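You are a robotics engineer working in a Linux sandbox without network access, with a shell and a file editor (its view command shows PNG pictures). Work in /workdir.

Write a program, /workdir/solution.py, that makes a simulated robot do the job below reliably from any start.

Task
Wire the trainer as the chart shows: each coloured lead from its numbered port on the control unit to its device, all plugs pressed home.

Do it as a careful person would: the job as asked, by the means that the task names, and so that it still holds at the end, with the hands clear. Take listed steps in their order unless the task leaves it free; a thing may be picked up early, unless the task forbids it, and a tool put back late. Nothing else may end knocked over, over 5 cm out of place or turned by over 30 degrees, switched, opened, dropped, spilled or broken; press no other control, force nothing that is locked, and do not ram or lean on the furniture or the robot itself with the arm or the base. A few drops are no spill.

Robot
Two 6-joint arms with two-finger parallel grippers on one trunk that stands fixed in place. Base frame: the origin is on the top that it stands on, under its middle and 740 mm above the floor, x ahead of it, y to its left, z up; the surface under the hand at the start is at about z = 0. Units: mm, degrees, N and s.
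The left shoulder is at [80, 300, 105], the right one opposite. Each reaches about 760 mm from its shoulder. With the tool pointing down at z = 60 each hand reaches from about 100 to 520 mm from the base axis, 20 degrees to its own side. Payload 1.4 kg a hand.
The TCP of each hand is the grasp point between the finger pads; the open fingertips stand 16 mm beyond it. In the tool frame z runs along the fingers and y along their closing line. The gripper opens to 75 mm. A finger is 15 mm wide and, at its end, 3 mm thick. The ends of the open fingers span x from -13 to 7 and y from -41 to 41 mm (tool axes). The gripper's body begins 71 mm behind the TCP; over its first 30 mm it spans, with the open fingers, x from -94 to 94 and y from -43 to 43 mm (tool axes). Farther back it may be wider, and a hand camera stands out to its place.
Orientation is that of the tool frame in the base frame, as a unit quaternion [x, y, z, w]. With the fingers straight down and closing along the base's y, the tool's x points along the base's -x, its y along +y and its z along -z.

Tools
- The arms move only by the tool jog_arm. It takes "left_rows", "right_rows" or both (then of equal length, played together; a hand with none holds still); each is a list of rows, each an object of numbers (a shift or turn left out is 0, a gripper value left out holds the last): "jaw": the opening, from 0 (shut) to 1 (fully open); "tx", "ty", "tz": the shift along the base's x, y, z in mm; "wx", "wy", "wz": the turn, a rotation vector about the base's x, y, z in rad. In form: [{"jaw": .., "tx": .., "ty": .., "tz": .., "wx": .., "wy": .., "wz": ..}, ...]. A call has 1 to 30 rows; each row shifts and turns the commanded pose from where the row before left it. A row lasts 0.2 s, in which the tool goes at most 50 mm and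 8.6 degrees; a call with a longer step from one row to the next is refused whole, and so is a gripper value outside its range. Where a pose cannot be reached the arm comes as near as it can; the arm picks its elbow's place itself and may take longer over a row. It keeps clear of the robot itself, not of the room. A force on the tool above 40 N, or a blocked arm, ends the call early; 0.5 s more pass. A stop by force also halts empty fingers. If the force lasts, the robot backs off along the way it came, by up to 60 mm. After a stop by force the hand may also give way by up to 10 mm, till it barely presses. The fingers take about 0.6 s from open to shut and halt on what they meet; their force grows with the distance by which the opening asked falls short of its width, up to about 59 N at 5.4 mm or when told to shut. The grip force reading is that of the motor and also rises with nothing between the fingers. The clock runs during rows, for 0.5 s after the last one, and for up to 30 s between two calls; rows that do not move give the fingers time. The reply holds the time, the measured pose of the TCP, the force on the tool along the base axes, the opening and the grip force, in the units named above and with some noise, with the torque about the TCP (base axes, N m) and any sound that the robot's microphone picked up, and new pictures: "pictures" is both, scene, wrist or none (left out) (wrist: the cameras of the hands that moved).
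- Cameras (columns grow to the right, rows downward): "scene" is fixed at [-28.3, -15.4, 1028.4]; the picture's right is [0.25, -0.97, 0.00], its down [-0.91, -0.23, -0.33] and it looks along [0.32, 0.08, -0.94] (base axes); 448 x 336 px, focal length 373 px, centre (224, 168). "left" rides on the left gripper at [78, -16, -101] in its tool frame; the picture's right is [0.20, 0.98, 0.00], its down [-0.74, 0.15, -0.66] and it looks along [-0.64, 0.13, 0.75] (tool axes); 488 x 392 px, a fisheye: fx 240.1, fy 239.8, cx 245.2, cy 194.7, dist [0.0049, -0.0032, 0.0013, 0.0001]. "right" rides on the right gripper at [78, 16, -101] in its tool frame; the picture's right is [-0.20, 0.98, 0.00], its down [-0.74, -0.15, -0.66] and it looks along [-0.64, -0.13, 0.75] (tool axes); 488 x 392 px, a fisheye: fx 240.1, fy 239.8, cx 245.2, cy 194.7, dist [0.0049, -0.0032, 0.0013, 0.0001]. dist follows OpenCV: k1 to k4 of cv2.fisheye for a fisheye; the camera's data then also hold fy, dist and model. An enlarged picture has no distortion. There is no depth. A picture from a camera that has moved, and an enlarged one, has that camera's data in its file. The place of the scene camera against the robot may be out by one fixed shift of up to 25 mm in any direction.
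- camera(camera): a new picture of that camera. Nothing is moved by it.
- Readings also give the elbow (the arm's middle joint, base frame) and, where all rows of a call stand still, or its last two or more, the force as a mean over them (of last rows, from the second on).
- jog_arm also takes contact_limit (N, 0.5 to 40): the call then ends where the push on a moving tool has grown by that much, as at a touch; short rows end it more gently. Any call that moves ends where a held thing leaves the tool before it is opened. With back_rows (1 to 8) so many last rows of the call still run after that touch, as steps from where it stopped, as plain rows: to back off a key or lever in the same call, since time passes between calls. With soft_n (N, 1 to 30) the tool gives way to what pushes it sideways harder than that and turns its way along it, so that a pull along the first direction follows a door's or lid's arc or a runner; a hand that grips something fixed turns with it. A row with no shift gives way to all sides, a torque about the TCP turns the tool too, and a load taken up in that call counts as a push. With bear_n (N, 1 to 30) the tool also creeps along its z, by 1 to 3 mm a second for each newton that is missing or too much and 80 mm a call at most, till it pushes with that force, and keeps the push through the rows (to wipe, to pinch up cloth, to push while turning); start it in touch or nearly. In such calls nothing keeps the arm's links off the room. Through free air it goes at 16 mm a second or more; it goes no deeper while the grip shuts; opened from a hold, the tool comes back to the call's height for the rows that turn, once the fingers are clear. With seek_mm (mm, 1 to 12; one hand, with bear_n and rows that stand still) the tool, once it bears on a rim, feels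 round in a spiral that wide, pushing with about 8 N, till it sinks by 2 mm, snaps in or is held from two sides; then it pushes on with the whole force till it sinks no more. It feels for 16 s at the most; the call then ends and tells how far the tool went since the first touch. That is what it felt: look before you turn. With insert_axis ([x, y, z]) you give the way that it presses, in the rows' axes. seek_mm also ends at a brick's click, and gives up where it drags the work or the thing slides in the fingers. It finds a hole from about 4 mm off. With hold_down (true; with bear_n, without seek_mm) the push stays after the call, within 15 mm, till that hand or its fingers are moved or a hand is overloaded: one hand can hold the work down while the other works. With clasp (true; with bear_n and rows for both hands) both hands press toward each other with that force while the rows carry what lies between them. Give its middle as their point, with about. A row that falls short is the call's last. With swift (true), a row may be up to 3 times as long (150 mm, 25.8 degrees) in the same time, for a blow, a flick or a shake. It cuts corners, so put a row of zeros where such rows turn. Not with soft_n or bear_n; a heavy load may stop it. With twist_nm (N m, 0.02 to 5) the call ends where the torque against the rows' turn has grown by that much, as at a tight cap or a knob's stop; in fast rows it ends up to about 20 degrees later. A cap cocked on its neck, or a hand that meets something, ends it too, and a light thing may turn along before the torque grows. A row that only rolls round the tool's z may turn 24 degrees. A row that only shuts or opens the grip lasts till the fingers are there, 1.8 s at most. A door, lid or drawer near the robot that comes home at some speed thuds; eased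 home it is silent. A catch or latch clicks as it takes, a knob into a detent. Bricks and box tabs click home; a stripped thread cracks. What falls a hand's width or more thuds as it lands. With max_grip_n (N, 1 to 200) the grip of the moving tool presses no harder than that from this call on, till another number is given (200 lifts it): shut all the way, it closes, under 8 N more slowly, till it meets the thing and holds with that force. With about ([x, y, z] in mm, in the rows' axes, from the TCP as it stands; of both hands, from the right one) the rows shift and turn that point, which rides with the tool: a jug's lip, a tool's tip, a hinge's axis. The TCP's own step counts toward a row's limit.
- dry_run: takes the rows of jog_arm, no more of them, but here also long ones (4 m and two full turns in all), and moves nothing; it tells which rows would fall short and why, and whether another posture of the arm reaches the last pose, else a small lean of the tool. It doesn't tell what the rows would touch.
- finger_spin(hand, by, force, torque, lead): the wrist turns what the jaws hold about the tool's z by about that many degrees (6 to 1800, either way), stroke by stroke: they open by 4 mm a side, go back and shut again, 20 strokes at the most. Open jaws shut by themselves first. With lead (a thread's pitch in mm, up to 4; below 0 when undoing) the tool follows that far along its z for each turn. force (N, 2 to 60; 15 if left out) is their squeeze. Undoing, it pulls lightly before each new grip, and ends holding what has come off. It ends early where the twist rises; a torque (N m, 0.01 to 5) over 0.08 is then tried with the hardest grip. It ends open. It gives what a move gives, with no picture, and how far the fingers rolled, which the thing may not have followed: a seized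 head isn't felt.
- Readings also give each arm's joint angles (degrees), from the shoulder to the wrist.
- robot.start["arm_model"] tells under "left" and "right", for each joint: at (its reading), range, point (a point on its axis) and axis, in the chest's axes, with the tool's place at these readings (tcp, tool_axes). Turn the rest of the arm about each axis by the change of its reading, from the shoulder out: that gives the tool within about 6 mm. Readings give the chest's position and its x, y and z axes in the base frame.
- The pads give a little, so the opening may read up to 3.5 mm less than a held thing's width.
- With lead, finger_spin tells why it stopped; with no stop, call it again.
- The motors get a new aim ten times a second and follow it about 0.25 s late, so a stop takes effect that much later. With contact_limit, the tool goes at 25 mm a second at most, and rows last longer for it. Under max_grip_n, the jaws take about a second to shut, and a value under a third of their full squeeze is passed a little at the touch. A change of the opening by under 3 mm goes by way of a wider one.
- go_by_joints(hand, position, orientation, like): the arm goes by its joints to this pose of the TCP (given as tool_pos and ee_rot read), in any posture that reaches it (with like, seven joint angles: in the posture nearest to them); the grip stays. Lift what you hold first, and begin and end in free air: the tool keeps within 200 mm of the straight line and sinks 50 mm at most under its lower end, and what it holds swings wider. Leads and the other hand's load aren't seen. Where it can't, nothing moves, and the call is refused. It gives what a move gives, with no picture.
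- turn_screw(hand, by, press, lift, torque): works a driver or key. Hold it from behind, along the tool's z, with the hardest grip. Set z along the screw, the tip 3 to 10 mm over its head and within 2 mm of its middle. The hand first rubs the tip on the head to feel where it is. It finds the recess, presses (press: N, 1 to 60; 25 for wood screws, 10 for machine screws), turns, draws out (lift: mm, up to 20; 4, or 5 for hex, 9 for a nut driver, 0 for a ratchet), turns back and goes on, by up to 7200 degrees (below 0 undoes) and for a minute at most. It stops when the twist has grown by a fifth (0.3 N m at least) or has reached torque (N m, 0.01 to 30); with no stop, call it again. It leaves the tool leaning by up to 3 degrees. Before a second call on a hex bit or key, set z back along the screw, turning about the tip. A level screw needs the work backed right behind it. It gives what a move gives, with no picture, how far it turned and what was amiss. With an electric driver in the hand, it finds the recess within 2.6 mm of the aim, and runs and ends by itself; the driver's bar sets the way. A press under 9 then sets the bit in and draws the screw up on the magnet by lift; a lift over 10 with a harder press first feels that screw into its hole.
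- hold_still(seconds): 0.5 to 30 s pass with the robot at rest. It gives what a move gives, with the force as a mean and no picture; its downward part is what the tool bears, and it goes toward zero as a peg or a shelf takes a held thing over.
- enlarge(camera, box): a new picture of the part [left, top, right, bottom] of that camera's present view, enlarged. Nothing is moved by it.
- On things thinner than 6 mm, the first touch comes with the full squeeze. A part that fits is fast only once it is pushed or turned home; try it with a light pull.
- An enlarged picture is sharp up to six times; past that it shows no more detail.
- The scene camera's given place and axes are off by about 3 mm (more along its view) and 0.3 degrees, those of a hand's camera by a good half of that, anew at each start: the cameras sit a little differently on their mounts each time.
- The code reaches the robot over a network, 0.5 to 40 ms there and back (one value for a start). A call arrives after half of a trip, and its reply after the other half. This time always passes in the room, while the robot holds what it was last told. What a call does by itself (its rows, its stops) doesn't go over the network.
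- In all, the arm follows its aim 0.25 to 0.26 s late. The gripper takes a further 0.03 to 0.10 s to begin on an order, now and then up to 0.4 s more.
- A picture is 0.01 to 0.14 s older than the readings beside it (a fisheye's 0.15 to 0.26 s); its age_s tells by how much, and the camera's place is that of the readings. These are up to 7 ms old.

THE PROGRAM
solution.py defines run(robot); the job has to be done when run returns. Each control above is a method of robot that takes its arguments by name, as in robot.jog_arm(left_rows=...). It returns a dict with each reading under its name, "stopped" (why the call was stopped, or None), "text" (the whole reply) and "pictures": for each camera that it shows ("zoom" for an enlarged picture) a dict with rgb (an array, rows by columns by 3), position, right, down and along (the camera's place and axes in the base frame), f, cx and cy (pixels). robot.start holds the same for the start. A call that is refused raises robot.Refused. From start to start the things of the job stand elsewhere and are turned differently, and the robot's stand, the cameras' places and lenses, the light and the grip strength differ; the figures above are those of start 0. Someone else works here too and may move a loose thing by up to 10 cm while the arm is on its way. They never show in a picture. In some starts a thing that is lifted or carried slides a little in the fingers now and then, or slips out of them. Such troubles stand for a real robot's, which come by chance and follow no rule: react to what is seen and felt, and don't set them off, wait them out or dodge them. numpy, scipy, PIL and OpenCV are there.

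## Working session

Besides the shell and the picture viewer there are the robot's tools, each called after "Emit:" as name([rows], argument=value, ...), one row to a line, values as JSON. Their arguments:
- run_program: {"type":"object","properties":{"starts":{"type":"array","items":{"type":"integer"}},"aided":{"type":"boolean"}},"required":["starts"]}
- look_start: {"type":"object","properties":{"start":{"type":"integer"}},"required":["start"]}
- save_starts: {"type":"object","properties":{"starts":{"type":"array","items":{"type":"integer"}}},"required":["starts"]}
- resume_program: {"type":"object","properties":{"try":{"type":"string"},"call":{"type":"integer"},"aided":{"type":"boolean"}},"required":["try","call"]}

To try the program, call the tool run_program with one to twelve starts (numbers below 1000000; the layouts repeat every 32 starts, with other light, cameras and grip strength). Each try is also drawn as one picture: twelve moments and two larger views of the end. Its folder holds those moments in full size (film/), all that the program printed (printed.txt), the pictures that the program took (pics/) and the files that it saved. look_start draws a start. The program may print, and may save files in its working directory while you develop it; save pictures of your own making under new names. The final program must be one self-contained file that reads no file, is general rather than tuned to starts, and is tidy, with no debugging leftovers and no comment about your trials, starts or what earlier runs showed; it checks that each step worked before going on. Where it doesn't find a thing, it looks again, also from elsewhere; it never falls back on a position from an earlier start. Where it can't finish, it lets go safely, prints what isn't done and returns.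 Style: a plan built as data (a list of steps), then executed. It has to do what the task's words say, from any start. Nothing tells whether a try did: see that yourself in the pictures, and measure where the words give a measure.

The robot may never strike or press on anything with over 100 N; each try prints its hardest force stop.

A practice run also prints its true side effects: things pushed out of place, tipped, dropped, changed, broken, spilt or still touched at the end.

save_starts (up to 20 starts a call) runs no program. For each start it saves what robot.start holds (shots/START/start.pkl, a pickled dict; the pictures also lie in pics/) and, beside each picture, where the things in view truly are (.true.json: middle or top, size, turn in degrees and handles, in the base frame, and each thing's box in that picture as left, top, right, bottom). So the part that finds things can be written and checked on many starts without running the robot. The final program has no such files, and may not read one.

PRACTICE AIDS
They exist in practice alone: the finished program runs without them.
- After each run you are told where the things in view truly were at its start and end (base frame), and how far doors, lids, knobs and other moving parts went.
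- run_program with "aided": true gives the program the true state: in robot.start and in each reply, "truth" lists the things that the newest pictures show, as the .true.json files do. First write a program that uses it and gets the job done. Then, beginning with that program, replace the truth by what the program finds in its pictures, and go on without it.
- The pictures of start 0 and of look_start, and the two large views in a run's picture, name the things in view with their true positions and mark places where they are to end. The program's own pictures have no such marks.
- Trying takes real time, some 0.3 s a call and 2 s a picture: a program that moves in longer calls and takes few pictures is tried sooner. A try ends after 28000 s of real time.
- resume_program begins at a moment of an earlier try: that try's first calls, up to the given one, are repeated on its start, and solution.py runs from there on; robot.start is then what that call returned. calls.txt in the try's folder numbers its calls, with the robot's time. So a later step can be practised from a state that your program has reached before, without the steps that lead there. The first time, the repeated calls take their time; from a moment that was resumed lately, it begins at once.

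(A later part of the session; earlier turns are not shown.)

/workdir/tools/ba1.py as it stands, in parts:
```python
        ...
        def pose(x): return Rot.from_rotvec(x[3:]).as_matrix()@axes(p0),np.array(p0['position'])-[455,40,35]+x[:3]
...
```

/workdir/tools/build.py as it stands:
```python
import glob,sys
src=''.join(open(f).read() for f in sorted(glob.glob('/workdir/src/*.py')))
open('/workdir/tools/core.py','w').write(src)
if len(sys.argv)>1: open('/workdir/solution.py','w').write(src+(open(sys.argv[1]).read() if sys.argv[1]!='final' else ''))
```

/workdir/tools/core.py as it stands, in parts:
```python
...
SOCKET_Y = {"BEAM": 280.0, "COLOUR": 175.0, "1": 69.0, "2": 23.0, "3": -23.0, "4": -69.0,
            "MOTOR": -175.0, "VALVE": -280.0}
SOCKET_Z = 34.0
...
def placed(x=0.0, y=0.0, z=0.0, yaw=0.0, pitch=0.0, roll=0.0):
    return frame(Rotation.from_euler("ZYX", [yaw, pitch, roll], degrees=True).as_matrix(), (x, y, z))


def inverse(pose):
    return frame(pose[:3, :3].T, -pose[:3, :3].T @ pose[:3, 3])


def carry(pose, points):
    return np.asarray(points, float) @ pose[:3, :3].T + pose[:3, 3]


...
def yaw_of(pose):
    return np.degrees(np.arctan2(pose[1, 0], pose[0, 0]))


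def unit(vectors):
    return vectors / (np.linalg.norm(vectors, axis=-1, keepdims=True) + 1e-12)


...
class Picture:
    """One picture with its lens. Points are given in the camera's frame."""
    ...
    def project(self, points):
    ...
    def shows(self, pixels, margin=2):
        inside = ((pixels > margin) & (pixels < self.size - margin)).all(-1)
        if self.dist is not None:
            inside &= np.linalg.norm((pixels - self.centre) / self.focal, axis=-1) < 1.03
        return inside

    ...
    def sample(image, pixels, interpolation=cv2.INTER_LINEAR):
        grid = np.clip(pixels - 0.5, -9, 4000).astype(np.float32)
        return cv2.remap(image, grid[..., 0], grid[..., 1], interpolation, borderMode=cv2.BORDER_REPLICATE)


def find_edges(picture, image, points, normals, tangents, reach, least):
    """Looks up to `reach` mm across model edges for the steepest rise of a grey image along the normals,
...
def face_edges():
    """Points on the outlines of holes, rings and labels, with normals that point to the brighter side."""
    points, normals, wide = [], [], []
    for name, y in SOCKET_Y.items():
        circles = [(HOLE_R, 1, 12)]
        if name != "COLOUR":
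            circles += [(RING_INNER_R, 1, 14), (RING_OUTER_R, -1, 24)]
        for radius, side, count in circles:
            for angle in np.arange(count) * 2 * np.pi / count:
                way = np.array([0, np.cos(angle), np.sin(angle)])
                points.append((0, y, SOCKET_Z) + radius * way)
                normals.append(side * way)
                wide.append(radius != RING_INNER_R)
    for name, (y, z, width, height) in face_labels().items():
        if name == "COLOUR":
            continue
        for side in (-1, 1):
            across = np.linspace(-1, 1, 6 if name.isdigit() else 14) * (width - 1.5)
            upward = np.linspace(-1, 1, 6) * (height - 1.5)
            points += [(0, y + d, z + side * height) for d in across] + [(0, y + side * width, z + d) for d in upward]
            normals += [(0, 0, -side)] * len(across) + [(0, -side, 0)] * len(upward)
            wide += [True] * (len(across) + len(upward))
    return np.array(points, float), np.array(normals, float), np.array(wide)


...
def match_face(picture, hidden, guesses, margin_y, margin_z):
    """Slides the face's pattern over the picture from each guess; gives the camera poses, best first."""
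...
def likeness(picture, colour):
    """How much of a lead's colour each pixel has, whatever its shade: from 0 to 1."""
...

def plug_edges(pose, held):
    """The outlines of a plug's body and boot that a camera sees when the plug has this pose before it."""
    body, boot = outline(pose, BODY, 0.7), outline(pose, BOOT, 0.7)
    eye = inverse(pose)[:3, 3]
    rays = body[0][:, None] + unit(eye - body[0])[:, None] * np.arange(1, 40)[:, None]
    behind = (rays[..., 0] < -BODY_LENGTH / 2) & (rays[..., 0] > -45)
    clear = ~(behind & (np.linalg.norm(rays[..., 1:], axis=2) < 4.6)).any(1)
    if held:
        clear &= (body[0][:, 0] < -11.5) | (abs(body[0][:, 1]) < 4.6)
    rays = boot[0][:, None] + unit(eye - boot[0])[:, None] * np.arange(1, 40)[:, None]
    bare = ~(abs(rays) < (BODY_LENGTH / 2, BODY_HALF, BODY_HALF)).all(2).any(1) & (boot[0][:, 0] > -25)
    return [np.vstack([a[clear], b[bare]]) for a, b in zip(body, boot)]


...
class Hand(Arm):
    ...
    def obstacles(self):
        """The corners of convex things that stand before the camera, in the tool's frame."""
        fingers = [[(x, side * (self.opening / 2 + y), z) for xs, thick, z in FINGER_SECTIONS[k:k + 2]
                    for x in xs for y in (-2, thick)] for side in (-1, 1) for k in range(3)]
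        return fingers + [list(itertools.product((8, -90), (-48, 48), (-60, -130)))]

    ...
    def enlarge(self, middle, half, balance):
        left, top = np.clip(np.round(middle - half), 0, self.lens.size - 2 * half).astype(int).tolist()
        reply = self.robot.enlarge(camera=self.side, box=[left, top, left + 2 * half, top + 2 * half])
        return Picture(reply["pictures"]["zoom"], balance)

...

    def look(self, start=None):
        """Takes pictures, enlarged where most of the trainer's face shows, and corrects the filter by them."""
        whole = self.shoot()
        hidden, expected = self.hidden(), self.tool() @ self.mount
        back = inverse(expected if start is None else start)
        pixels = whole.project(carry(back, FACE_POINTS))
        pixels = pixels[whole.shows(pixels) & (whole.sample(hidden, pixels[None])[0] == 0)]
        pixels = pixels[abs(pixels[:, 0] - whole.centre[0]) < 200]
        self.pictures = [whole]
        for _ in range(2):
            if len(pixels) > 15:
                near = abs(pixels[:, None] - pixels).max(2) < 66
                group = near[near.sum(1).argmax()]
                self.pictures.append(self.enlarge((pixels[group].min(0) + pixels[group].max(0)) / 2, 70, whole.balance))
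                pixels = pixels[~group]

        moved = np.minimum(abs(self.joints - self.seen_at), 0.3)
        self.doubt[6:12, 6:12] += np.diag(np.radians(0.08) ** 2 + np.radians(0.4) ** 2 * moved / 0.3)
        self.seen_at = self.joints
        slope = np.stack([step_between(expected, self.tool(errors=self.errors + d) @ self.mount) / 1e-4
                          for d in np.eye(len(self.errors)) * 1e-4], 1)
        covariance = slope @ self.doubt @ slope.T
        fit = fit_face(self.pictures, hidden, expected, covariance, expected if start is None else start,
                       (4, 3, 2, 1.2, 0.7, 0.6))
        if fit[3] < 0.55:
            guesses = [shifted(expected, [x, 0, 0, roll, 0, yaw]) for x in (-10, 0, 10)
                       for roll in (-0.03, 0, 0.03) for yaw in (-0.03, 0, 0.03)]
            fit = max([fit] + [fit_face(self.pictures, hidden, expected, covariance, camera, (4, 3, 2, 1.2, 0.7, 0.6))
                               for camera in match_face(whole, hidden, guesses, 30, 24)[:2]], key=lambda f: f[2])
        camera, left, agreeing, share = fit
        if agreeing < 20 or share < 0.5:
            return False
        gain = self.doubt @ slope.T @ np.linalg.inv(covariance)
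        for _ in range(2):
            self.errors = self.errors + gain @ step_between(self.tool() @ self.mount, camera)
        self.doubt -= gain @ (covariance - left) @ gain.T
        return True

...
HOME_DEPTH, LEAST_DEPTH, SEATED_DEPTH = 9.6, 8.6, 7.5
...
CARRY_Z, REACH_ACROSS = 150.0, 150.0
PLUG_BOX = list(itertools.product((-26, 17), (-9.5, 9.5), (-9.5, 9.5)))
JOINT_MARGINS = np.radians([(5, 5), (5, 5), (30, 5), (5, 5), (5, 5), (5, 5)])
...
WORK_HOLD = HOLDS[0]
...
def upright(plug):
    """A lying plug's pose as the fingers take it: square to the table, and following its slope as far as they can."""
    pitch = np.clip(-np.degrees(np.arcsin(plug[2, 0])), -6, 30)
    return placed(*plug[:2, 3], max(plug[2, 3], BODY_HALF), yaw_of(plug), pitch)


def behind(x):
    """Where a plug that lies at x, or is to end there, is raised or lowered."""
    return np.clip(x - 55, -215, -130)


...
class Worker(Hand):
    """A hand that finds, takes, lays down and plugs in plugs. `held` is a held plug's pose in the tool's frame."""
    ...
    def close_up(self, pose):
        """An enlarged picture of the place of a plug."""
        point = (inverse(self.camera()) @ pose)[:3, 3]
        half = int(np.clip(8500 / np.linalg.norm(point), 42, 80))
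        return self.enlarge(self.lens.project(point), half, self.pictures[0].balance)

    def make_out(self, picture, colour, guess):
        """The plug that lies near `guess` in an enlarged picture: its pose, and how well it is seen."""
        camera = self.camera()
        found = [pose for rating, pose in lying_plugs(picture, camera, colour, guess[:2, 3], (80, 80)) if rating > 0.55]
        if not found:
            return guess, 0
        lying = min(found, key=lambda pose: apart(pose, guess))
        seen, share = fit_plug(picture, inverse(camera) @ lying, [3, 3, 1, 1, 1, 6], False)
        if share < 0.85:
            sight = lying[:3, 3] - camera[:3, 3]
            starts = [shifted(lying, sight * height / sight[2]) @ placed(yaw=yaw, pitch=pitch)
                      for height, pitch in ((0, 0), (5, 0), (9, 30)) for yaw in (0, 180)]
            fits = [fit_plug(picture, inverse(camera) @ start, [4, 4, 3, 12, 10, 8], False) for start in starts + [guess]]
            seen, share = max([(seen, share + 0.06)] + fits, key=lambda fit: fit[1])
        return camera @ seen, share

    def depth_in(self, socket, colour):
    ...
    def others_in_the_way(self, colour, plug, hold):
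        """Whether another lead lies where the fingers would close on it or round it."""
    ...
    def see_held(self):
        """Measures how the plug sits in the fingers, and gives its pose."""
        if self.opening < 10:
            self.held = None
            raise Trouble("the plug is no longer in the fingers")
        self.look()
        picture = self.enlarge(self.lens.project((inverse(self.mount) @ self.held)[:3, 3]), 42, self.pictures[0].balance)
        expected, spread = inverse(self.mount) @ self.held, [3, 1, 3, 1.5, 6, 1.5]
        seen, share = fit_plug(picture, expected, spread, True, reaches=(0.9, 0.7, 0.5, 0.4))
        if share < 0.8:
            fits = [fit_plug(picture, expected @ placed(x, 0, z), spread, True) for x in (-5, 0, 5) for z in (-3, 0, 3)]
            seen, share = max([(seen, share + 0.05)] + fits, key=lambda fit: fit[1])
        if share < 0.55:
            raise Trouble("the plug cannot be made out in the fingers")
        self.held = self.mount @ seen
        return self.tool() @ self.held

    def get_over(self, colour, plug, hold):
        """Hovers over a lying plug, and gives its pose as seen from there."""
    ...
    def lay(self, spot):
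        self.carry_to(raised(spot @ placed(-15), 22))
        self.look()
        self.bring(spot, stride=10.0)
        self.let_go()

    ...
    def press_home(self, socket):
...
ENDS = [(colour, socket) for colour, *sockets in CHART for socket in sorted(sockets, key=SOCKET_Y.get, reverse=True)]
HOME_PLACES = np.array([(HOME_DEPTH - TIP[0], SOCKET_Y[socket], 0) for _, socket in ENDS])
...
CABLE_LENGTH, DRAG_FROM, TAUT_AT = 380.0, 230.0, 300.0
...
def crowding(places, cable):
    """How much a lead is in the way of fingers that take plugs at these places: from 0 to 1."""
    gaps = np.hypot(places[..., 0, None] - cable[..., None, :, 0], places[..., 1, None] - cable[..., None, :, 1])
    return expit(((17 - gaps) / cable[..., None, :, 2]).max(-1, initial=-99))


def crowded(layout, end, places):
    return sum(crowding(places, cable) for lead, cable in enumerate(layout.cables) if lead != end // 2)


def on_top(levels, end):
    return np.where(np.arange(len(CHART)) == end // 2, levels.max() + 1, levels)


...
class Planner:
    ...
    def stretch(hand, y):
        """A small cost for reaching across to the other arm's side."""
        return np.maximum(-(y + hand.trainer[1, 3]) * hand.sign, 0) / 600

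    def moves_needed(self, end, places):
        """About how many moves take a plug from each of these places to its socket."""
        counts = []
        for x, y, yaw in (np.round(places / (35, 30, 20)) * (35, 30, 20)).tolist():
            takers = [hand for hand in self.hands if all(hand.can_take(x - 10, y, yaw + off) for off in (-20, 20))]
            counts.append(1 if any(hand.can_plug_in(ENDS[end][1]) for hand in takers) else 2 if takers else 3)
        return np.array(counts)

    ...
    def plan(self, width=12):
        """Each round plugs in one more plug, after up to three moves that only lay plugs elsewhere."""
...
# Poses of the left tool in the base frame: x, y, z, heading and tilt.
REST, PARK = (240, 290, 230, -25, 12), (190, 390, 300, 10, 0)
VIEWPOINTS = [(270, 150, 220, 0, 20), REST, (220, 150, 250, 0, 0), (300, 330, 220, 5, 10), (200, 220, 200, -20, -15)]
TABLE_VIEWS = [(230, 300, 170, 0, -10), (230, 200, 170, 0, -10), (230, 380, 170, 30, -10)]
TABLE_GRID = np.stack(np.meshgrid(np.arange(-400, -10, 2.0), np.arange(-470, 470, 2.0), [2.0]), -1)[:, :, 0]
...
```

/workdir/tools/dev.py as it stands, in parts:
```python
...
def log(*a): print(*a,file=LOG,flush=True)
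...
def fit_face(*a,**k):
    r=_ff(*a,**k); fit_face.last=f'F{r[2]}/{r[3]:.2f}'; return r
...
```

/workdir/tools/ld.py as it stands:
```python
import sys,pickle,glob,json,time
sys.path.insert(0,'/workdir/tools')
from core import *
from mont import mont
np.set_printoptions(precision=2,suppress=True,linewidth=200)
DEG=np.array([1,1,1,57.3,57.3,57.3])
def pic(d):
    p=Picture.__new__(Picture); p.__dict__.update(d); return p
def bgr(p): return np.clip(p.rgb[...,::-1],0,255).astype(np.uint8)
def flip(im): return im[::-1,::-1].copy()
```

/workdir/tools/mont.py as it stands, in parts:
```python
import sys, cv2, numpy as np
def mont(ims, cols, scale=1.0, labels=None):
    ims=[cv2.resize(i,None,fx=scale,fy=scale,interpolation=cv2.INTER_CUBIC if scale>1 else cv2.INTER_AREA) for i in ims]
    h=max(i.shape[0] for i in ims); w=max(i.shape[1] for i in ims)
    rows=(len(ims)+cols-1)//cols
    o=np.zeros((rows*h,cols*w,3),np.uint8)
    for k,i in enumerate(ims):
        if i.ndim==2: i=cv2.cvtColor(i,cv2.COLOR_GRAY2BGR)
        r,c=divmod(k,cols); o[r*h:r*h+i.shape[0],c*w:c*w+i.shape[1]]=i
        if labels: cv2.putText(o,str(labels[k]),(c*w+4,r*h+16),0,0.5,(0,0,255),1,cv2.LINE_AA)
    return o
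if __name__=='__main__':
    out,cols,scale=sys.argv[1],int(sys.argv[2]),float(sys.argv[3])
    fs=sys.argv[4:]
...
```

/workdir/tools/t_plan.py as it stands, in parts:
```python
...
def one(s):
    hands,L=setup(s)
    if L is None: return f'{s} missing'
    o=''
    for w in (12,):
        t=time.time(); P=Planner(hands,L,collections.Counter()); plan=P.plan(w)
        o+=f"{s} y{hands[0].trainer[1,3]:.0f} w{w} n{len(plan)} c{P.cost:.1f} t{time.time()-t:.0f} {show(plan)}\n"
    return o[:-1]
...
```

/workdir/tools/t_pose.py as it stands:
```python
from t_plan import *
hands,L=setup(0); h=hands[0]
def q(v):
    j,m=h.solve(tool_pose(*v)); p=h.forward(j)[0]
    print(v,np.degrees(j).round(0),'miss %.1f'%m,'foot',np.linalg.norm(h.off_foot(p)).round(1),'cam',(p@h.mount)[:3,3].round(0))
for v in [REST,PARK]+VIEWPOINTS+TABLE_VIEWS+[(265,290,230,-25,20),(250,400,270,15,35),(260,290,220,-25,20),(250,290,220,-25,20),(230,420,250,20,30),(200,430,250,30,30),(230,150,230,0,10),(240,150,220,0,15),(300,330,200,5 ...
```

View /workdir/view/a.png

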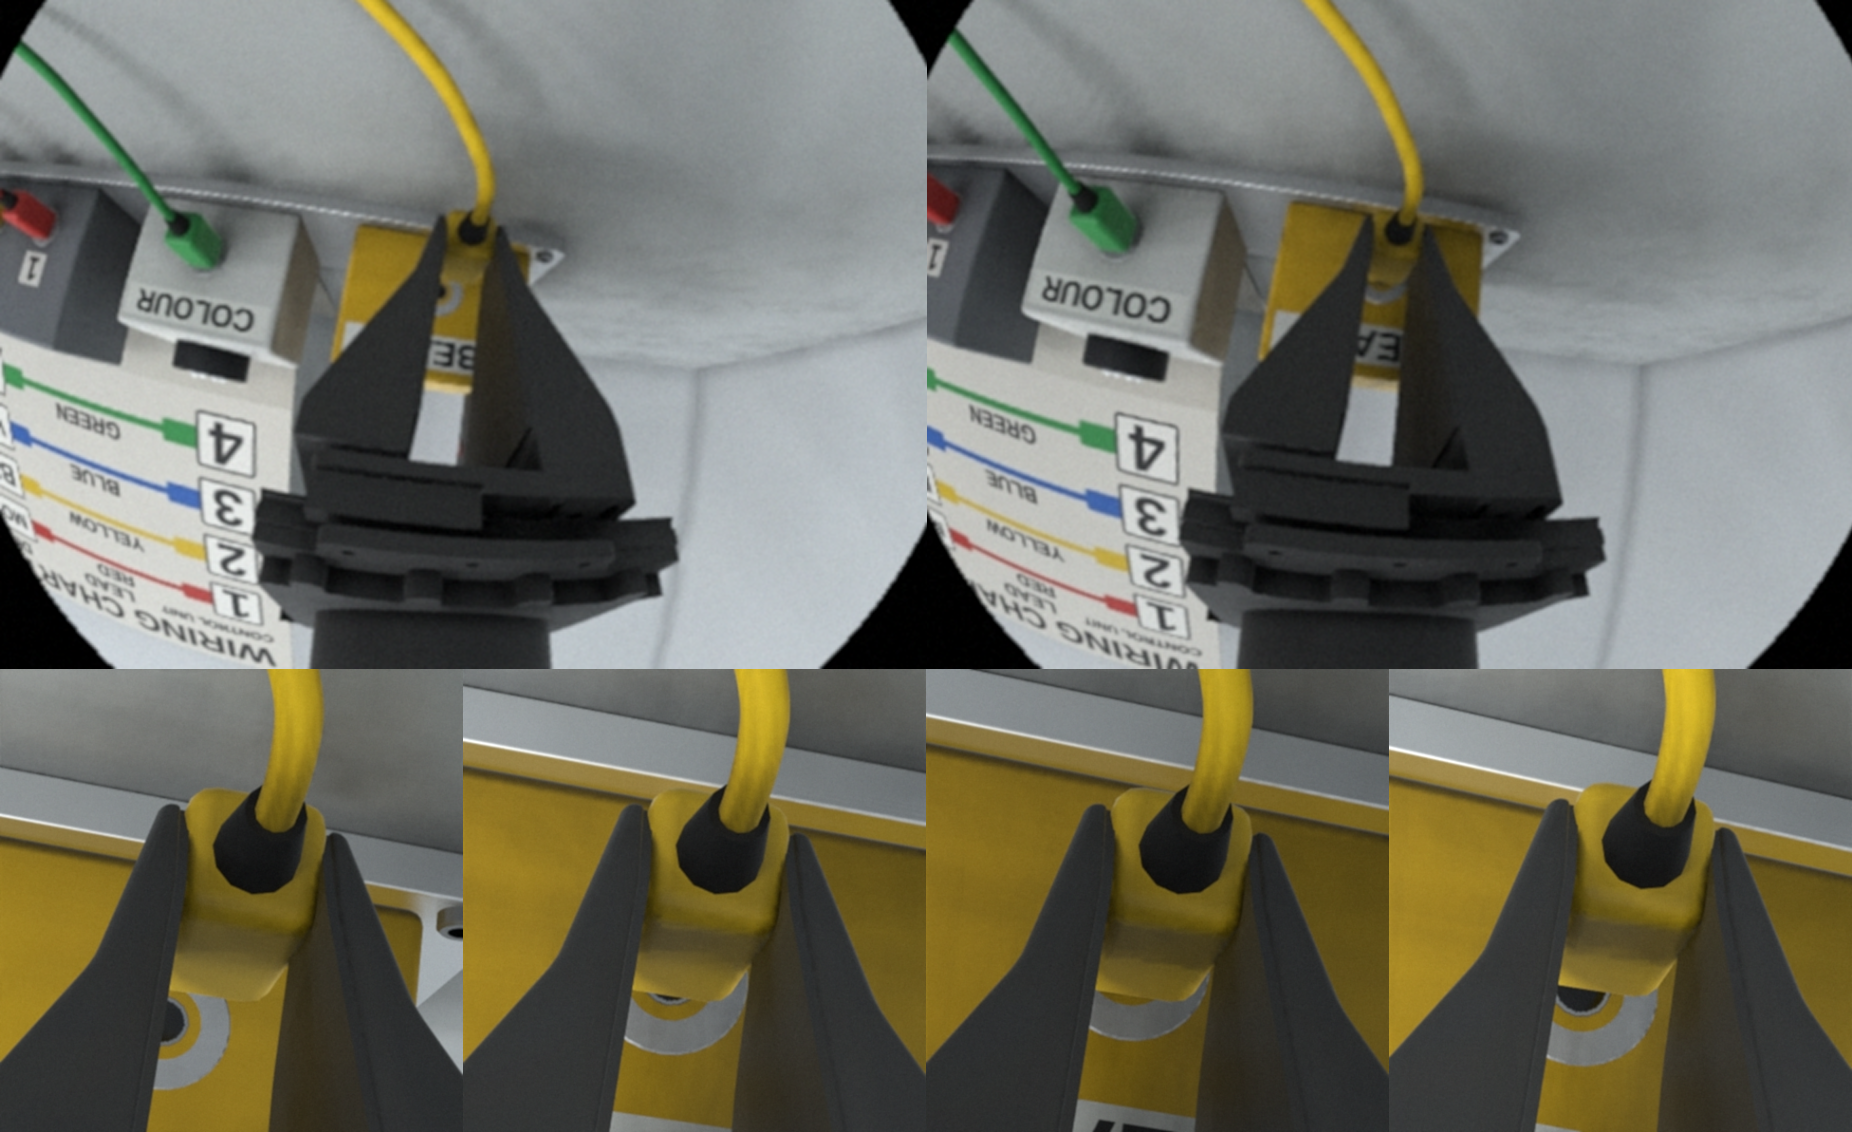

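```bash
cd /workdir/tools && cat > t_side.py <<'E'
from ld import *
from PIL import Image
def load(f,b=None):
    d=json.load(open(f[:-4]+'.json')); d['rgb']=np.array(Image.open(f).convert('RGB')); return Picture(d,b)
def groups(run):
    fs=sorted(glob.glob(f'/workdir/runs/{run}/pics/*.png'),key=lambda f:int(f.split('/')[-1].split('_')[0]))[3:]
    out=[]
    for f in fs:
        if 'zoom' in f:
            if out: out[-1].append(f)
        else: out.append([f])
    return out
if __name__=='__main__':
  for run,T in (('032_start3',None),('032_start0',None)):
    n=0
    for g in groups(run):
        w=load(g[0]); 
        if len(g)<3 or not 270<abs(w.reading[1,3]) or w.reading[2,3]<250: continue
        P=[w]+[load(f,w.balance) for f in g[1:3]]
        if not all(abs(p.reading[:3,3]-w.reading[:3,3]).max()<1 for p in P): continue
        hid=np.zeros(w.grey.shape,np.float32)
        guesses=[placed(0,0,SOCKET_Z,roll=roll)@inverse(placed(x,0,SOCKET_Z,yaw))@w.reading for x in range(420,540,20) for yaw in range(-8,9,4) for roll in (-4.5,-1.5,1.5,4.5)]
        loose=np.diag(np.r_[[20.0]*3,np.radians([4]*3)]**2)
        fits=[fit_face(P,hid,c,loose,c,(5,4,3,2,1.2,.7,.6)) for c in match_face(w,hid,guesses,200,50)[:3]]
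        cam,_,a,s=max(fits,key=lambda f:f[2])
        y0=280 if cam[1,3]>0 else -280
        o=''
        for side in (-1,1):
            pts=np.array([(0,y0+side*39,z) for z in range(14,68,6)],float); nr=np.tile([0,side,0.],(len(pts),1))
            for p in P[1:]:
                loc=carry(inverse(cam),pts); px,ac,sc,fo=find_edges(p,p.grey,loc,nr@cam[:3,:3],np.cross(nr,[1,0,0])@cam[:3,:3],2,1.5)
                if fo.any(): o+=f" side{side} {(((px-p.project(loc))*ac).sum(1)/sc)[fo].round(1)}"
        print(g[0][-13:],cam[:3,3].round(),a,round(s,2),o); n+=1
        if n>=5: break
E
OMP_NUM_THREADS=1 python3 t_side.py
```

```text
/025_left.png [-289.  261.  301.] 480 0.78  side-1 [0.4 0.2 0.2 0.5 0.4 0.4 0.3 0.3 0.5] side1 [0.2 0.2 0.1 0.1 0.2 0.2 0.1 0.4 0.2]
028_right.png [-282. -358.  307.] 508 0.89  side-1 [1.  1.6 1.  1.  1.  0.9 1.  1.  1. ] side1 [-0.1 -0.1 -0.3 -0.4  1.2  1.2  1.3  1.6  1.9]
/109_left.png [-291.  259.  300.] 477 0.77  side-1 [ 0.5  0.8  0.3  0.2  0.6  0.4  0.3  0.3 -1.5] side1 [0.5 0.4 0.1 0.1 0.4 0.2 0.4 0.3 0.3]
112_right.png [-283. -362.  306.] 509 0.91  side-1 [1.3 1.3 1.1 1.2 1.2 1.2 1.2 1.2 1.3] side1 [-0.3 -0.4 -0.8 -0.4 -0.3 -0.   0.   0.7  1.2]
/181_left.png [-291.  259.  300.] 431 0.7  side-1 [ 0.5  0.5  0.5  0.3  0.7  0.6  0.3  0.5 -0.2] side1 [0.4 0.4 0.1 0.3 0.2 0.2 0.2 0.2 0.1]
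/025_left.png [-280.  268.  308.] 556 0.9  side-1 [ 0.5  0.4  0.6  0.6  0.8 -0.6 -1.1 -1.6] side1 [0.2 0.2 0.3 0.3 0.2 0.2 0.3 0.3 0.2]
028_right.png [-281. -363.  306.] 593 0.96  side-1 [1.4 1.3 1.3 1.3 1.3 1.3 1.3 1.3 1.3] side1 [-2.  -1.7 -1.  -0.2  0.8  1.7 -1.9]
/096_left.png [-284.  268.  306.] 521 0.84  side-1 [ 0.4  0.4  0.4 -0.2 -0.7 -1.1 -2.   1.8] side1 [0.2 0.3 0.2 0.2 0.2 0.2 0.2 0.2 0.2]
099_right.png [-268. -365.  301.] 386 0.62  side-1 [ 0.2  0.8 -1.8 -0.7  0.4  1.4 -2. ] side1 [-1.9 -1.5 -1.  -0.7 -0.3  0.7  1.7  1.1]
/143_left.png [-285.  268.  307.] 506 0.82  side-1 [ 0.6  0.5  0.5  1.9  1.4  0.8  0.5 -0.1  0.4] side1 [0.2 0.3 0.3 0.2 0.2 0.2 0.2 0.2 0.3]
```

```bash
cd /workdir && cp -r src src_032 && python3 - <<'E'
import re
def sub(f,a,b,n=1):
    s=open(f).read(); assert s.count(a)>=1,(f,a); open(f,'w').write(s.replace(a,b) if n==0 else s.replace(a,b,n))
B='src/b_face.py'
sub(B,'''    """Points on the outlines of holes, rings and labels, with normals that point to the brighter side."""
    points, normals, wide = [], [], []
''','''    """Points on the outlines of holes, rings and labels, with normals that point to the brighter side.

    BEAM has only the white COLOUR device beside it, so its ring has more points and its sides count too.
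    """
    sides = list(itertools.product((-1, 1), range(13, 62, 3)))
    points = [(0, SOCKET_Y["BEAM"] + 39.3 * side, z) for side, z in sides]
    normals, wide = [(0, side, 0) for side, _ in sides], [True] * len(sides)
''')
sub(B,'''            for angle in np.arange(count) * 2 * np.pi / count:
''','''            for angle in np.arange(0, count, 0.5 if name == "BEAM" else 1) * 2 * np.pi / count:
''')
H='src/e_hand.py'
sub(H,'''    def look(self, start=None):
        """Takes pictures, enlarged where most of the trainer's face shows, and corrects the filter by them."""
''','''    def look(self, start=None, focus=None):
        """Takes pictures and corrects the filter by them.

        They are enlarged round `focus`, a point of the tool's frame, and where most of the trainer's face shows.
        """
''')
sub(H,'''        self.pictures = [whole]
        for _ in range(2):
            if len(pixels) > 15:
                near = abs(pixels[:, None] - pixels).max(2) < 66
                group = near[near.sum(1).argmax()]
                self.pictures.append(self.enlarge((pixels[group].min(0) + pixels[group].max(0)) / 2, 70, whole.balance))
                pixels = pixels[~group]
''','''        self.pictures = [whole]
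        if focus is not None:
            self.pictures.append(self.enlarge(whole.project(carry(inverse(self.mount), focus)), 42, whole.balance))
        while len(self.pictures) < 3 and len(pixels) > 8:
            near = abs(pixels[:, None] - pixels).max(2) < 66
            group = near[near.sum(1).argmax()]
            self.pictures.append(self.enlarge((pixels[group].min(0) + pixels[group].max(0)) / 2, 70, whole.balance))
            pixels = pixels[~group]
''')
sub(H,'for x in xs for y in (-2, thick)]','for x in xs for y in (-1.2, thick)]')
sub(H,'if agreeing < 20 or share < 0.5:','if agreeing < 16 or share < 0.5:')
W='src/f_work.py'
sub(W,'PLUG_BOX = list(itertools.product((-26, 17), (-9.5, 9.5), (-9.5, 9.5)))','PLUG_BOX = list(itertools.product((-26, 15.5), (-8.5, 8.5), (-8.5, 8.5)))')
sub(W,'''        self.look()
        picture = self.enlarge(self.lens.project((inverse(self.mount) @ self.held)[:3, 3]), 42, self.pictures[0].balance)
        expected, spread = inverse(self.mount) @ self.held, [3, 1, 3, 1.5, 6, 1.5]
''','''        self.look(focus=self.held[:3, 3])
        picture, expected, spread = self.pictures[1], inverse(self.mount) @ self.held, [3, 1, 3, 1.5, 6, 1.5]
''')
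sub(W,'''        if share < 0.85:
            sight = lying[:3, 3] - camera[:3, 3]''','''        if share < 0.85 or tail_shows(picture, colour, seen) < 0.7:
            sight = lying[:3, 3] - camera[:3, 3]''')
sub(W,'''            seen, share = max([(seen, share + 0.06)] + fits, key=lambda fit: fit[1])
        return camera''','''            seen, share = max([(seen, share + 0.06)] + fits,
                              key=lambda fit: fit[1] + 0.25 * tail_shows(picture, colour, fit[0]))
        return camera''')
sub('src/d_plug.py','''def plug_edges(pose, held):''','''def tail_shows(picture, colour, pose):
    """How clearly a black boot and then the cable show behind a plug that has this pose before the camera."""
    def pixels(xs, ys, z):
        return picture.project(carry(pose, np.stack(np.meshgrid(xs, ys, [z]), -1)[:, :, 0]))
    value = picture.rgb.max(2)
    boot = picture.sample(value, pixels(np.arange(-24, -18), [-1, 0, 1], 1)) < 0.5 * np.median(value)
    cable = picture.sample(likeness(picture, colour), pixels(np.arange(-36, -28), np.arange(-6, 7), -1))
    return (boot.mean() + cable.max(0).mean()) / 2


def plug_edges(pose, held):''')
R='src/h_run.py'
sub(R,'''REST, PARK = (240, 290, 230, -25, 12), (190, 390, 300, 10, 0)
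VIEWPOINTS = [(270, 150, 220, 0, 20), REST, (220, 150, 250, 0, 0), (300, 330, 220, 5, 10), (200, 220, 200, -20, -15)]
TABLE_VIEWS = [(230, 300, 170, 0, -10), (230, 200, 170, 0, -10), (230, 380, 170, 30, -10)]''',
'''REST, PARK = (255, 290, 220, -25, 19), (230, 420, 250, 20, 32)
VIEWPOINTS = [(270, 150, 215, 0, 20), REST, (230, 150, 170, 0, 3), (290, 400, 180, 20, 8), (210, 230, 140, -50, -5)]
TABLE_VIEWS = [(235, 300, 150, 0, -4), (235, 200, 150, 0, -4), (230, 390, 150, 30, -4)]''')
E
python3 tools/build.py && cd tools && sed -i 's/+\[(265.*\]: q/: q/' t_pose.py && OMP_NUM_THREADS=1 python3 t_pose.py
cat > t_tail.py <<'E'
from t_side import *
import core
def cam_of(g):
    w=load(g[0]); P=[w]+[load(f,w.balance) for f in g[1:3]]
    hid=np.zeros(w.grey.shape,np.float32)
    guesses=[placed(0,0,SOCKET_Z,roll=roll)@inverse(placed(x,0,SOCKET_Z,yaw))@w.reading for x in range(420,540,20) for yaw in range(-8,9,4) for roll in (-4.5,-1.5,1.5,4.5)]
    loose=np.diag(np.r_[[20.0]*3,np.radians([4]*3)]**2)
    fits=[fit_face(P,hid,c,loose,c,(5,4,3,2,1.2,.7,.6)) for c in match_face(w,hid,guesses,200,50)[:3]]
    return w,max(fits,key=lambda f:f[2])
class Fake:
    def __init__(s,c): s.c=c
    def camera(s): return s.c
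G=groups('032_start0'); flat=[f for g in G for f in g]
for k,col,guess in ((117,'blue',placed(-122.3,-109.8,6.3,-27)),(167,'green',placed(-60,-107,7.5,-33)),(281,'yellow',placed(-109.5,-155.8,6.6,-50)),(185,'green',placed(-56,-108,7.9,-45))):
    g=[g for g in G if g[0]==flat[k]][0]
    w,f=cam_of(g); z=load(g[3],w.balance)
    t=time.time(); pose,sh=Worker.make_out(Fake(f[0]),z,col,guess)
    b=inverse(f[0])@pose
    print(g[0][-13:],f[2:],pose[:3,3],round(yaw_of(pose)),sh,'tail',tail_shows(z,col,b),tail_shows(z,col,b@placed(yaw=180)),time.time()-t)
E
OMP_NUM_THREADS=1 python3 t_tail.py
```

```text
(255, 290, 220, -25, 19) [  1. -19.  98.  84.  83. -22.] miss 0.0 foot 0.0 cam [153. 319. 291.]
(230, 420, 250, 20, 32) [-40. -25.  97.  78.  80. -17.] miss 0.0 foot 0.0 cam [125. 364. 296.]
(270, 150, 215, 0, 20) [ 38.  -7.  90.  81. 102.  36.] miss 0.0 foot 0.0 cam [164. 134. 284.]
(255, 290, 220, -25, 19) [  1. -19.  98.  84.  83. -22.] miss 0.0 foot 0.0 cam [153. 319. 291.]
(230, 150, 170, 0, 3) [36. -4. 98. 84. 92. 36.] miss 0.0 foot 0.0 cam [149. 134. 267.]
(290, 400, 180, 20, 8) [-23.  -1.  92.  81.  90.  -3.] miss 0.0 foot 0.0 cam [212. 354. 270.]
(210, 230, 140, -50, -5) [ 31. -10. 111.  83.  92. -19.] miss 0.0 foot 0.0 cam [154. 271. 247.]
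(235, 300, 150, 0, -4) [ -0.  -8. 107.  85.  90.  -0.] miss 0.0 foot 0.0 cam [166. 284. 256.]
(235, 200, 150, 0, -4) [ 23.  -3. 103.  84.  88.  23.] miss 0.0 foot 0.0 cam [166. 184. 256.]
(230, 390, 150, 30, -4) [-28.  -4. 104.  84.  90.   2.] miss 0.0 foot 0.0 cam [179. 341. 256.]
225_right.png (292, np.float64(0.6517857142857143)) [-124.4  -111.62    7.59] -27 0.8968253968253969 tail 0.9722222222222222 0.22142241895198822 0.5274608135223389
/322_left.png (326, np.float64(0.6330097087378641)) [ -59.34 -107.62    7.72] -36 0.9384615384615385 tail 0.9722222222222222 0.16160520911216736 0.20387792587280273
/580_left.png (229, np.float64(0.661849710982659)) [-110.86 -157.24    8.02] -48 0.909624060150376 tail 0.9722222222222222 0.06358015537261963 0.49636006355285645
364_right.png (238, np.float64(0.6149870801033591)) [ -55.99 -108.04    7.63] -46 0.9104477611940298 tail 1.0 0.009408189915120602 0.1903386116027832
```

```bash
cd /workdir/tools && cat > t_drag.py <<'E'
from ld import *
import re
rows=[]
for f in sorted(glob.glob('/workdir/runs/0[3-9]*/log.txt')+glob.glob('/workdir/runs/028*/log.txt')):
    prev=None; step=None; bad=False
    for l in open(f):
        if l.startswith('STEP'): step=l.split()[2]; bad=False
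        if 'TROUBLE' in l: bad=True
        if l.startswith('  survey'):
            now={m[0]:np.array([float(m[1]),float(m[2]),float(m[3])]) for m in re.findall(r'(\w\w)\((-?[\d.]+),(-?[\d.]+),[-\d.]+\|(-?\d+)',l)}
            if prev and step and not bad and '(-42' not in step:
                c=step[2]; m=re.match(r'.:\w(\w)\((-?\d+),(-?\d+)',step)
                if m: me=c+m[1]; tgt=np.array([float(m[2]),float(m[3])])
                else:
                    e=[k for k,(col,s) in enumerate(ENDS) if col[0]==c and s[:2]==step[3:5]]
                    if not e: prev=now; continue
                    me=c+'lr'[e[0]%2]; tgt=HOME_PLACES[e[0],:2]
                mate=c+('l' if me[1]=='r' else 'r')
                if mate in prev and mate in now and me in prev:
                    low=np.array([behind(tgt[0]),tgt[1]]); d=np.linalg.norm(tgt-prev[me][:2])
                    rows.append((np.linalg.norm(prev[mate][:2]-low),np.linalg.norm(now[mate][:2]-low),min(150,50+d),*(now[mate]-prev[mate]),prev[mate][0],prev[mate][1]-tgt[1],prev[mate][2],now[mate][2],m is None))
            prev=now; step=None
rows=np.unique(np.round(rows),axis=0)
print('len0 len1 top dx dy dyaw x0 dy0 yaw0 yaw1 plug'); print(rows[rows[:,0]>float(sys.argv[1])].astype(int))
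E
python3 t_drag.py 130
```

```text
len0 len1 top dx dy dyaw x0 dy0 yaw0 yaw1 plug
[[ 157  106  143  -24   45   -9 -101 -145  -36  -45    0]
 [ 184  184  150    0    0    0  -85 -148  -13  -13    0]
 [ 196  196  103    0    0    0  -66  185    4    4    1]
 [ 211  203  150    1    8  -31 -109 -210    1  -30    0]
 [ 234  247  150   -6  -17   -3 -101 -205  -36  -39    0]
 [ 237  220  150  -10   16  -31  -54 -225    2  -29    0]
 [ 240  232  150    4    8  -48 -141 -239    2  -46    0]
 [ 246  207  144  -26   32   13 -130 -230  -47  -34    0]
 [ 281  230  150  -23   47  -56  -73 -275    7  -49    1]
 [ 282  252  150  -33  -25   23  -66  274   14   37    1]
 [ 290  274  150  -18   11   21 -111 -271  -68  -47    0]
 [ 295  287  150  -11    6  -37  -81 -284  -20  -57    0]
 [ 304  277  150  -38   23  -51  -71 -299    1  -50    0]
 [ 308  247  150  -15  -62   67 -126  308  -18   49    0]
 [ 310  310   52    0    0    0 -110 -306  -50  -50    0]
 [ 310  310   97    0    0    0 -110 -306  -50  -50    0]
 [ 311  239  142  -33  -68  -10 -140  306   49   39    0]
 [ 311  302   87  -20    7  -11  -92 -308  -57  -68    0]
 [ 315  294  150   -5  -21   -5 -142  314   78   73    1]
 [ 316  234  150  -46  -73   42  -44  304    3   45    0]
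 [ 323  247  150  -40  -67   54  -30  307  -14   40    1]
 [ 337  215  150  -83 -104   21  -79  316    8   29    0]
 [ 337  259  150  -40  -69   37  -79  316    7   44    0]
 [ 343  317  150  -64    8  -59  -90 -319   12  -47    0]
 [ 365  285  150  -16   79  -48  -86 -362  -10  -58    0]
 [ 366  232  150  -72  126  -29  -85 -358  -13  -42    0]
 [ 369  239  150  -40 -127   44 -107  365    6   50    0]
 [ 369  240  150  -51  122  -25 -111 -360  -17  -42    0]]
```

```bash
cd /workdir && cat > /tmp/sub.py <<'E'
def sub(f,a,b):
    f='/workdir/src/'+f+'.py'; s=open(f).read(); assert s.count(a)==1,(f,s.count(a),a); open(f,'w').write(s.replace(a,b))
E
python3 - <<'E'
import sys; sys.path.insert(0,'/tmp')
from sub import sub
G='g_plan'
sub(G,'CABLE_LENGTH, DRAG_FROM, TAUT_AT = 380.0, 230.0, 300.0','CABLE_LENGTH, DRAG_FROM, TAUT_AT = 380.0, 240.0, 300.0')
sub(G,'''def cable_course(a, b):
    """Where leads are expected to lie between plugs at the places a and b, as x, y and blur."""
    ways = [-np.c_[np.cos(np.radians(end[:, 2])), np.sin(np.radians(end[:, 2]))] for end in (a, b)]
    boots''','''def backward(places):
    """The ways in which the cables leave plugs at these places."""
    return -np.stack([np.cos(np.radians(places[..., 2])), np.sin(np.radians(places[..., 2]))], -1)


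def cable_course(a, b):
    """Where leads are expected to lie between plugs at the places a and b, as x, y and blur."""
    ways = backward(a), backward(b)
    boots''')
sub(G,'''def crowded(layout, end, places):
    return sum(crowding(places, cable) for lead, cable in enumerate(layout.cables) if lead != end // 2)
''','''def hindrance(places, cable, above, along=0):
    """The cost of taking plugs beside a lead. One that lies over their cables close behind them also snags."""
    cost = 3 * crowding(places[..., :2] - along * backward(places), cable)
    return cost + crowding(places[..., :2] + 38 * backward(places), cable) if above else cost


def hindered(layout, end, places, along=0, without=None):
    return sum(hindrance(places, cable, layout.levels[lead] > layout.levels[end // 2], along)
               for lead, cable in enumerate(layout.cables) if lead not in (end // 2, without))
''')
sub(G,'''    def __init__(self, hands, layout, setbacks):
        self.hands, self.layout, self.setbacks = hands, layout, setbacks
''','''    def __init__(self, hands, layout, setbacks, detours):
        self.hands, self.layout, self.setbacks, self.detours = hands, layout, setbacks, detours
''')
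sub(G,'''        as_seen = (place == self.layout.places[end]).all()
''','''        as_seen = (place == self.layout.places[end]).all()
        nearly_as_seen = np.linalg.norm(place[:2] - self.layout.places[end, :2]) < 40
''')
sub(G,'''            pinch = carry(placed(x, y, 0, yaw), [(hold.along, 0, 0)])
            cost = 1 + 0.3 * (hold != WORK_HOLD) + 3 * crowded(layout, end, pinch)[0]
            cost += self.stretch(hand, y) + as_seen * self.setbacks[end, hand.side, hold.along]
''','''            cost = 1 + 0.3 * (hold != WORK_HOLD) + hindered(layout, end, place[None], hold.along)[0]
            cost += self.stretch(hand, y) + nearly_as_seen * self.setbacks[end, hand.side, hold.along]
''')
sub(G,'''        cost += np.linalg.norm(targets[:, :2] - layout.places[end, :2], axis=1) / 3000
        cost += 0.3 * (targets[:, 0] < -150)
        lowered = np.c_[behind(targets[:, 0]), targets[:, 1]]
        span = layout.places[other, :2] - lowered
        length = np.linalg.norm(span, axis=1) + 1e-6
        if layout.loose[other]:
            places[:, other, :2] -= span * np.maximum(1 - DRAG_FROM / length, 0)[:, None]
            turned = np.clip((length - 150) / 100, 0, 1)
            places[:, other, 2] += turned * (45 * np.sign(span[:, 1]) - places[:, other, 2])
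        else:
            cost = np.where((targets == HOME_PLACES[end]).all(1), 0, cost + 9 * (length > TAUT_AT))
        return places, cable_course(places[:, end], places[:, other]), cost
''','''        way, home = np.linalg.norm(targets[:, :2] - layout.places[end, :2], axis=1), (targets == HOME_PLACES[end]).all(1)
        idle = (way < 45) & (abs(targets[:, 2] - layout.places[end, 2]) < 35)
        detours = self.detours[end] * (layout.loose == self.layout.loose).all()
        cost += way / 3000 + 0.3 * (targets[:, 0] < -150) + (2 * idle + 0.4 * detours) * ~home
        mate = layout.places[other]
        span = np.linalg.norm(mate[:2] - np.c_[behind(targets[:, 0]), targets[:, 1]], axis=1)
        if layout.loose[other]:
            excess = span - DRAG_FROM - 0.9 * (CARRY_Z - carry_height(way))
            drag = unit(np.c_[np.full(len(targets), -230), targets[:, 1]] - mate[:2]) * np.maximum(excess, 0)[:, None]
            places[:, other, :2] += drag
            places[:, other, 2] += np.clip(excess / 60 + 0.8, 0, 1) * (45 * np.sign(mate[1] - targets[:, 1]) - mate[2])
            plugs = layout.places[layout.loose & (np.arange(len(ENDS)) // 2 != end // 2), :2]
            track = mate[:2] + drag[:, None] * np.array([0.4, 0.7, 1.0, 1.3])[:, None]
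            gaps = np.linalg.norm(track[:, :, None] - plugs, axis=3).min((1, 2), initial=999)
            cost += (excess > 10) * expit((35 - gaps) / 8)
        else:
            cost = np.where(home, 0, cost + 9 * (span > TAUT_AT))
        return places, cable_course(places[:, end], places[:, other]), cost
''')
sub(G,'''        left = 3 * crowding(places, courses) * foreign
''','''        left = hindrance(places, courses, True) * foreign
''')
sub(G,'''            left[:, plug] += self.moves_needed(plug, where)
            left[:, plug] += 3 * sum(crowding(where, cable) for lead, cable in enumerate(layout.cables)
                                     if lead not in (plug // 2, end // 2))
''','''            left[:, plug] += self.moves_needed(plug, where) + hindered(lifted, plug, where, without=end // 2)
''')
sub(G,'''        foreign = np.arange(len(ENDS)) // 2 != end // 2
''','''        foreign, lifted = np.arange(len(ENDS)) // 2 != end // 2, layout._replace(levels=on_top(layout.levels, end))
''')
W='f_work'
sub(W,'''def apart(a, b):''','''def carry_height(way):
    return np.minimum(CARRY_Z, 50 + way)


def apart(a, b):''')
sub(W,'top = min(CARRY_Z, 50 + apart(start, target))','top = carry_height(apart(start, target))')
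sub(W,'''    def close_up(self, pose):
        """An enlarged picture of the place of a plug."""
        point = (inverse(self.camera()) @ pose)[:3, 3]
        half = int(np.clip(8500 / np.linalg.norm(point), 42, 80))
''','''    def close_up(self, pose, along=0):
        """An enlarged picture of the place of a plug, and of its cable as far as `along`."""
        point = carry(inverse(self.camera()) @ pose, (along / 2, 0, 0))
        half = int(np.clip((35 - along / 2) * self.lens.focal[0] / np.linalg.norm(point), 42, 100))
''')
sub(W,'''    def others_in_the_way(self, colour, plug, hold):
        """Whether another lead lies where the fingers would close on it or round it."""
        picture = self.close_up(plug @ placed(hold.along))
''','''    def others_in_the_way(self, picture, colour, plug, hold):
        """Whether another lead lies where the fingers would close on it or round it."""
''')
sub(W,'''        """Hovers over a lying plug, and gives its pose as seen from there."""''','''        """Hovers over a lying plug. Gives its pose as seen from there, and whether another lead is in the way."""''')
sub(W,'''            plug, share = self.make_out(self.close_up(plug), colour, plug)
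''','''            picture = self.close_up(plug, hold.along)
            plug, share = self.make_out(picture, colour, plug)
''')
sub(W,'                return upright(plug)\n','                return upright(plug), self.others_in_the_way(picture, colour, upright(plug), hold)\n')
R='h_run'
sub(R,'''        plug = hand.get_over(colour, self.plugs[step.end], step.hold)
        if hand.others_in_the_way(colour, plug, step.hold) and self''','''        plug, in_the_way = hand.get_over(colour, self.plugs[step.end], step.hold)
        if in_the_way and self''')
sub(R,'''        self.setbacks = collections.Counter()
''','''        self.setbacks, self.detours = collections.Counter(), collections.Counter()
''')
sub(R,'self.layout, self.setbacks).plan()','self.layout, self.setbacks, self.detours).plan()')
sub(R,'''            if step.action == "lay down":
                hand.lay(''','''            if step.action == "lay down":
                self.detours[step.end] += 1
                hand.lay(''')
sub(R,'''                hand.press_home(socket)
                self.depths[socket] = HOME_DEPTH
        except''','''                hand.press_home(socket)
                self.depths[socket] = HOME_DEPTH
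                self.detours.clear()
        except''')
sub(R,'crowded(self.layout, coming.end, ahead).max() < 0.05)','hindered(self.layout, coming.end, ahead).max() < 0.15)')
E
python3 tools/build.py && cd tools && sed -i 's/P=Planner(hands,L,collections.Counter())/P=Planner(hands,L,collections.Counter(),collections.Counter())/' t_plan.py && time OMP_NUM_THREADS=1 python3 t_plan.py $(seq 0 19)
```

```text
0 y40 w12 n11 c20.2 t13 R:gl(-105,-30) R:g4 L:r1 R:rMO L:br(-70,-120) L:b3 R:bVA R:yl(-140,60) R:y2 L:yBE L:gCO
1 y-56 w12 n11 c15.5 t14 L:r1 R:rMO R:g4 L:gCO L:bl(-140,270) L:br(-105,-90) R:b3 R:yl(-140,60) R:y2 R:bVA L:yBE
2 y38 w12 n11 c18.3 t14 L:r1 R:g4 L:gCO L:bl(-105,270) L:br(-140,-60) L:b3 R:bVA R:yl(-70,90) R:y2 L:yBE R:rMO
3 y56 w12 n13 c19.2 t9 L:bl(-70,300) L:gCO L:g4 R:rMO L:r1 R:yr(-140,-270) R:yl(-105,90) L:y2 L:yBE L:br(-70,210)(-42, 0, 0) L:br(-140,-60) L:b3 R:bVA
4 y-9 w12 n10 c16.5 t14 R:g4 R:yl(-105,30) R:y2 R:br(-140,-150) R:b3 R:bVA L:yBE L:r1 L:gCO R:rMO
5 y-98 w12 n10 c14.5 t12 R:rMO R:r1 R:gCO R:g4 R:br(-105,-90) R:b3 R:yl(-105,90) R:y2 L:yBE R:bVA
6 y83 w12 n11 c16.3 t10 L:rl(-140,180) L:g4 L:r1 L:gCO L:rMO R:yl(-140,60) L:y2 L:br(-140,-60) L:b3 R:bVA L:yBE
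7 y-23 w12 n12 c17.9 t8 L:rr(-105,30) L:r1 R:rMO L:gCO R:g4 R:yl(-140,60) R:y2 L:bl(-105,270) L:br(-140,-60) L:b3 R:bVA L:yBE
8 y-106 w12 n10 c18.8 t10 R:g4 R:rMO R:r1 R:yl(-140,60) R:y2 L:yBE R:br(-105,-30) R:b3 R:bVA R:gCO
9 y108 w12 n10 c14.9 t10 L:gCO L:g4 L:r1 L:yl(-70,120) L:rMO L:y2 L:br(-140,-60) L:b3 L:yBE R:bVA
10 y-9 w12 n10 c17.7 t12 R:g4 L:r1 L:br(-140,-90) L:b3 R:bVA R:yl(-140,90) R:y2 L:yBE R:rMO L:gCO
11 y-16 w12 n10 c17.8 t9 R:g4 L:gCO L:br(-140,-60) L:b3 R:bVA L:r1 R:rMO R:yl(-140,60) R:y2 L:yBE
12 y-17 w12 n14 c20.6 t11 R:yr(-140,-300) L:r1 R:rMO L:gCO L:g4 L:br(-70,120) R:yl(-70,0) L:yl(-140,60) R:y2 L:bl(-105,270) L:br(-140,-60) L:b3 R:bVA L:yBE
13 y-18 w12 n11 c15.8 t11 L:rl(-105,120) R:g4 L:gCO R:rMO R:r1 R:yl(-105,90) R:y2 L:br(-140,-60) L:b3 L:yBE R:bVA
14 y-26 w12 n10 c18.2 t11 L:r1 L:gCO L:g4 L:br(-140,-60) L:b3 R:bVA R:yl(-105,90) R:y2 L:yBE R:rMO
15 y-90 w12 n13 c21.5 t9 R:g4 L:r1 R:gCO L:br(-70,0) R:br(-140,-90) R:b3 R:bVA R:yl(-70,-180)(-42, 35, 0) R:yr(-140,-300) R:yl(-70,0) R:y2 R:rMO L:yBE
16 y-7 w12 n11 c15.7 t13 R:g4 R:rMO R:r1 R:br(-70,-120) L:gCO R:b3 R:yr(-105,-270) R:yl(-140,60) R:y2 R:bVA L:yBE
17 y17 w12 n12 c19.7 t11 R:rMO R:r1 L:br(-105,90) L:gCO L:g4 L:br(-140,-60) L:b3 R:yr(-105,-270) R:yl(-140,60) R:y2 L:yBE R:bVA
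18 y53 w12 n11 c15.4 t11 L:r1 L:rr(-70,0) L:gCO L:g4 R:rMO L:br(-105,-90) L:b3 L:yl(-105,90) R:y2 L:yBE R:bVA
19 y-69 w12 n11 c16.2 t13 R:g4 L:gCO R:rMO R:r1 R:br(-105,-90) R:b3 R:yr(-140,-300) R:yl(-105,90) R:y2 L:yBE R:bVA
real	1m57.077s
user	3m48.500s
sys	0m0.370s
```

```bash
cd /workdir && python3 tools/build.py tools/dev.py && python3 -m pyflakes solution.py 2>/dev/null | head
```

```text
(no output)
```

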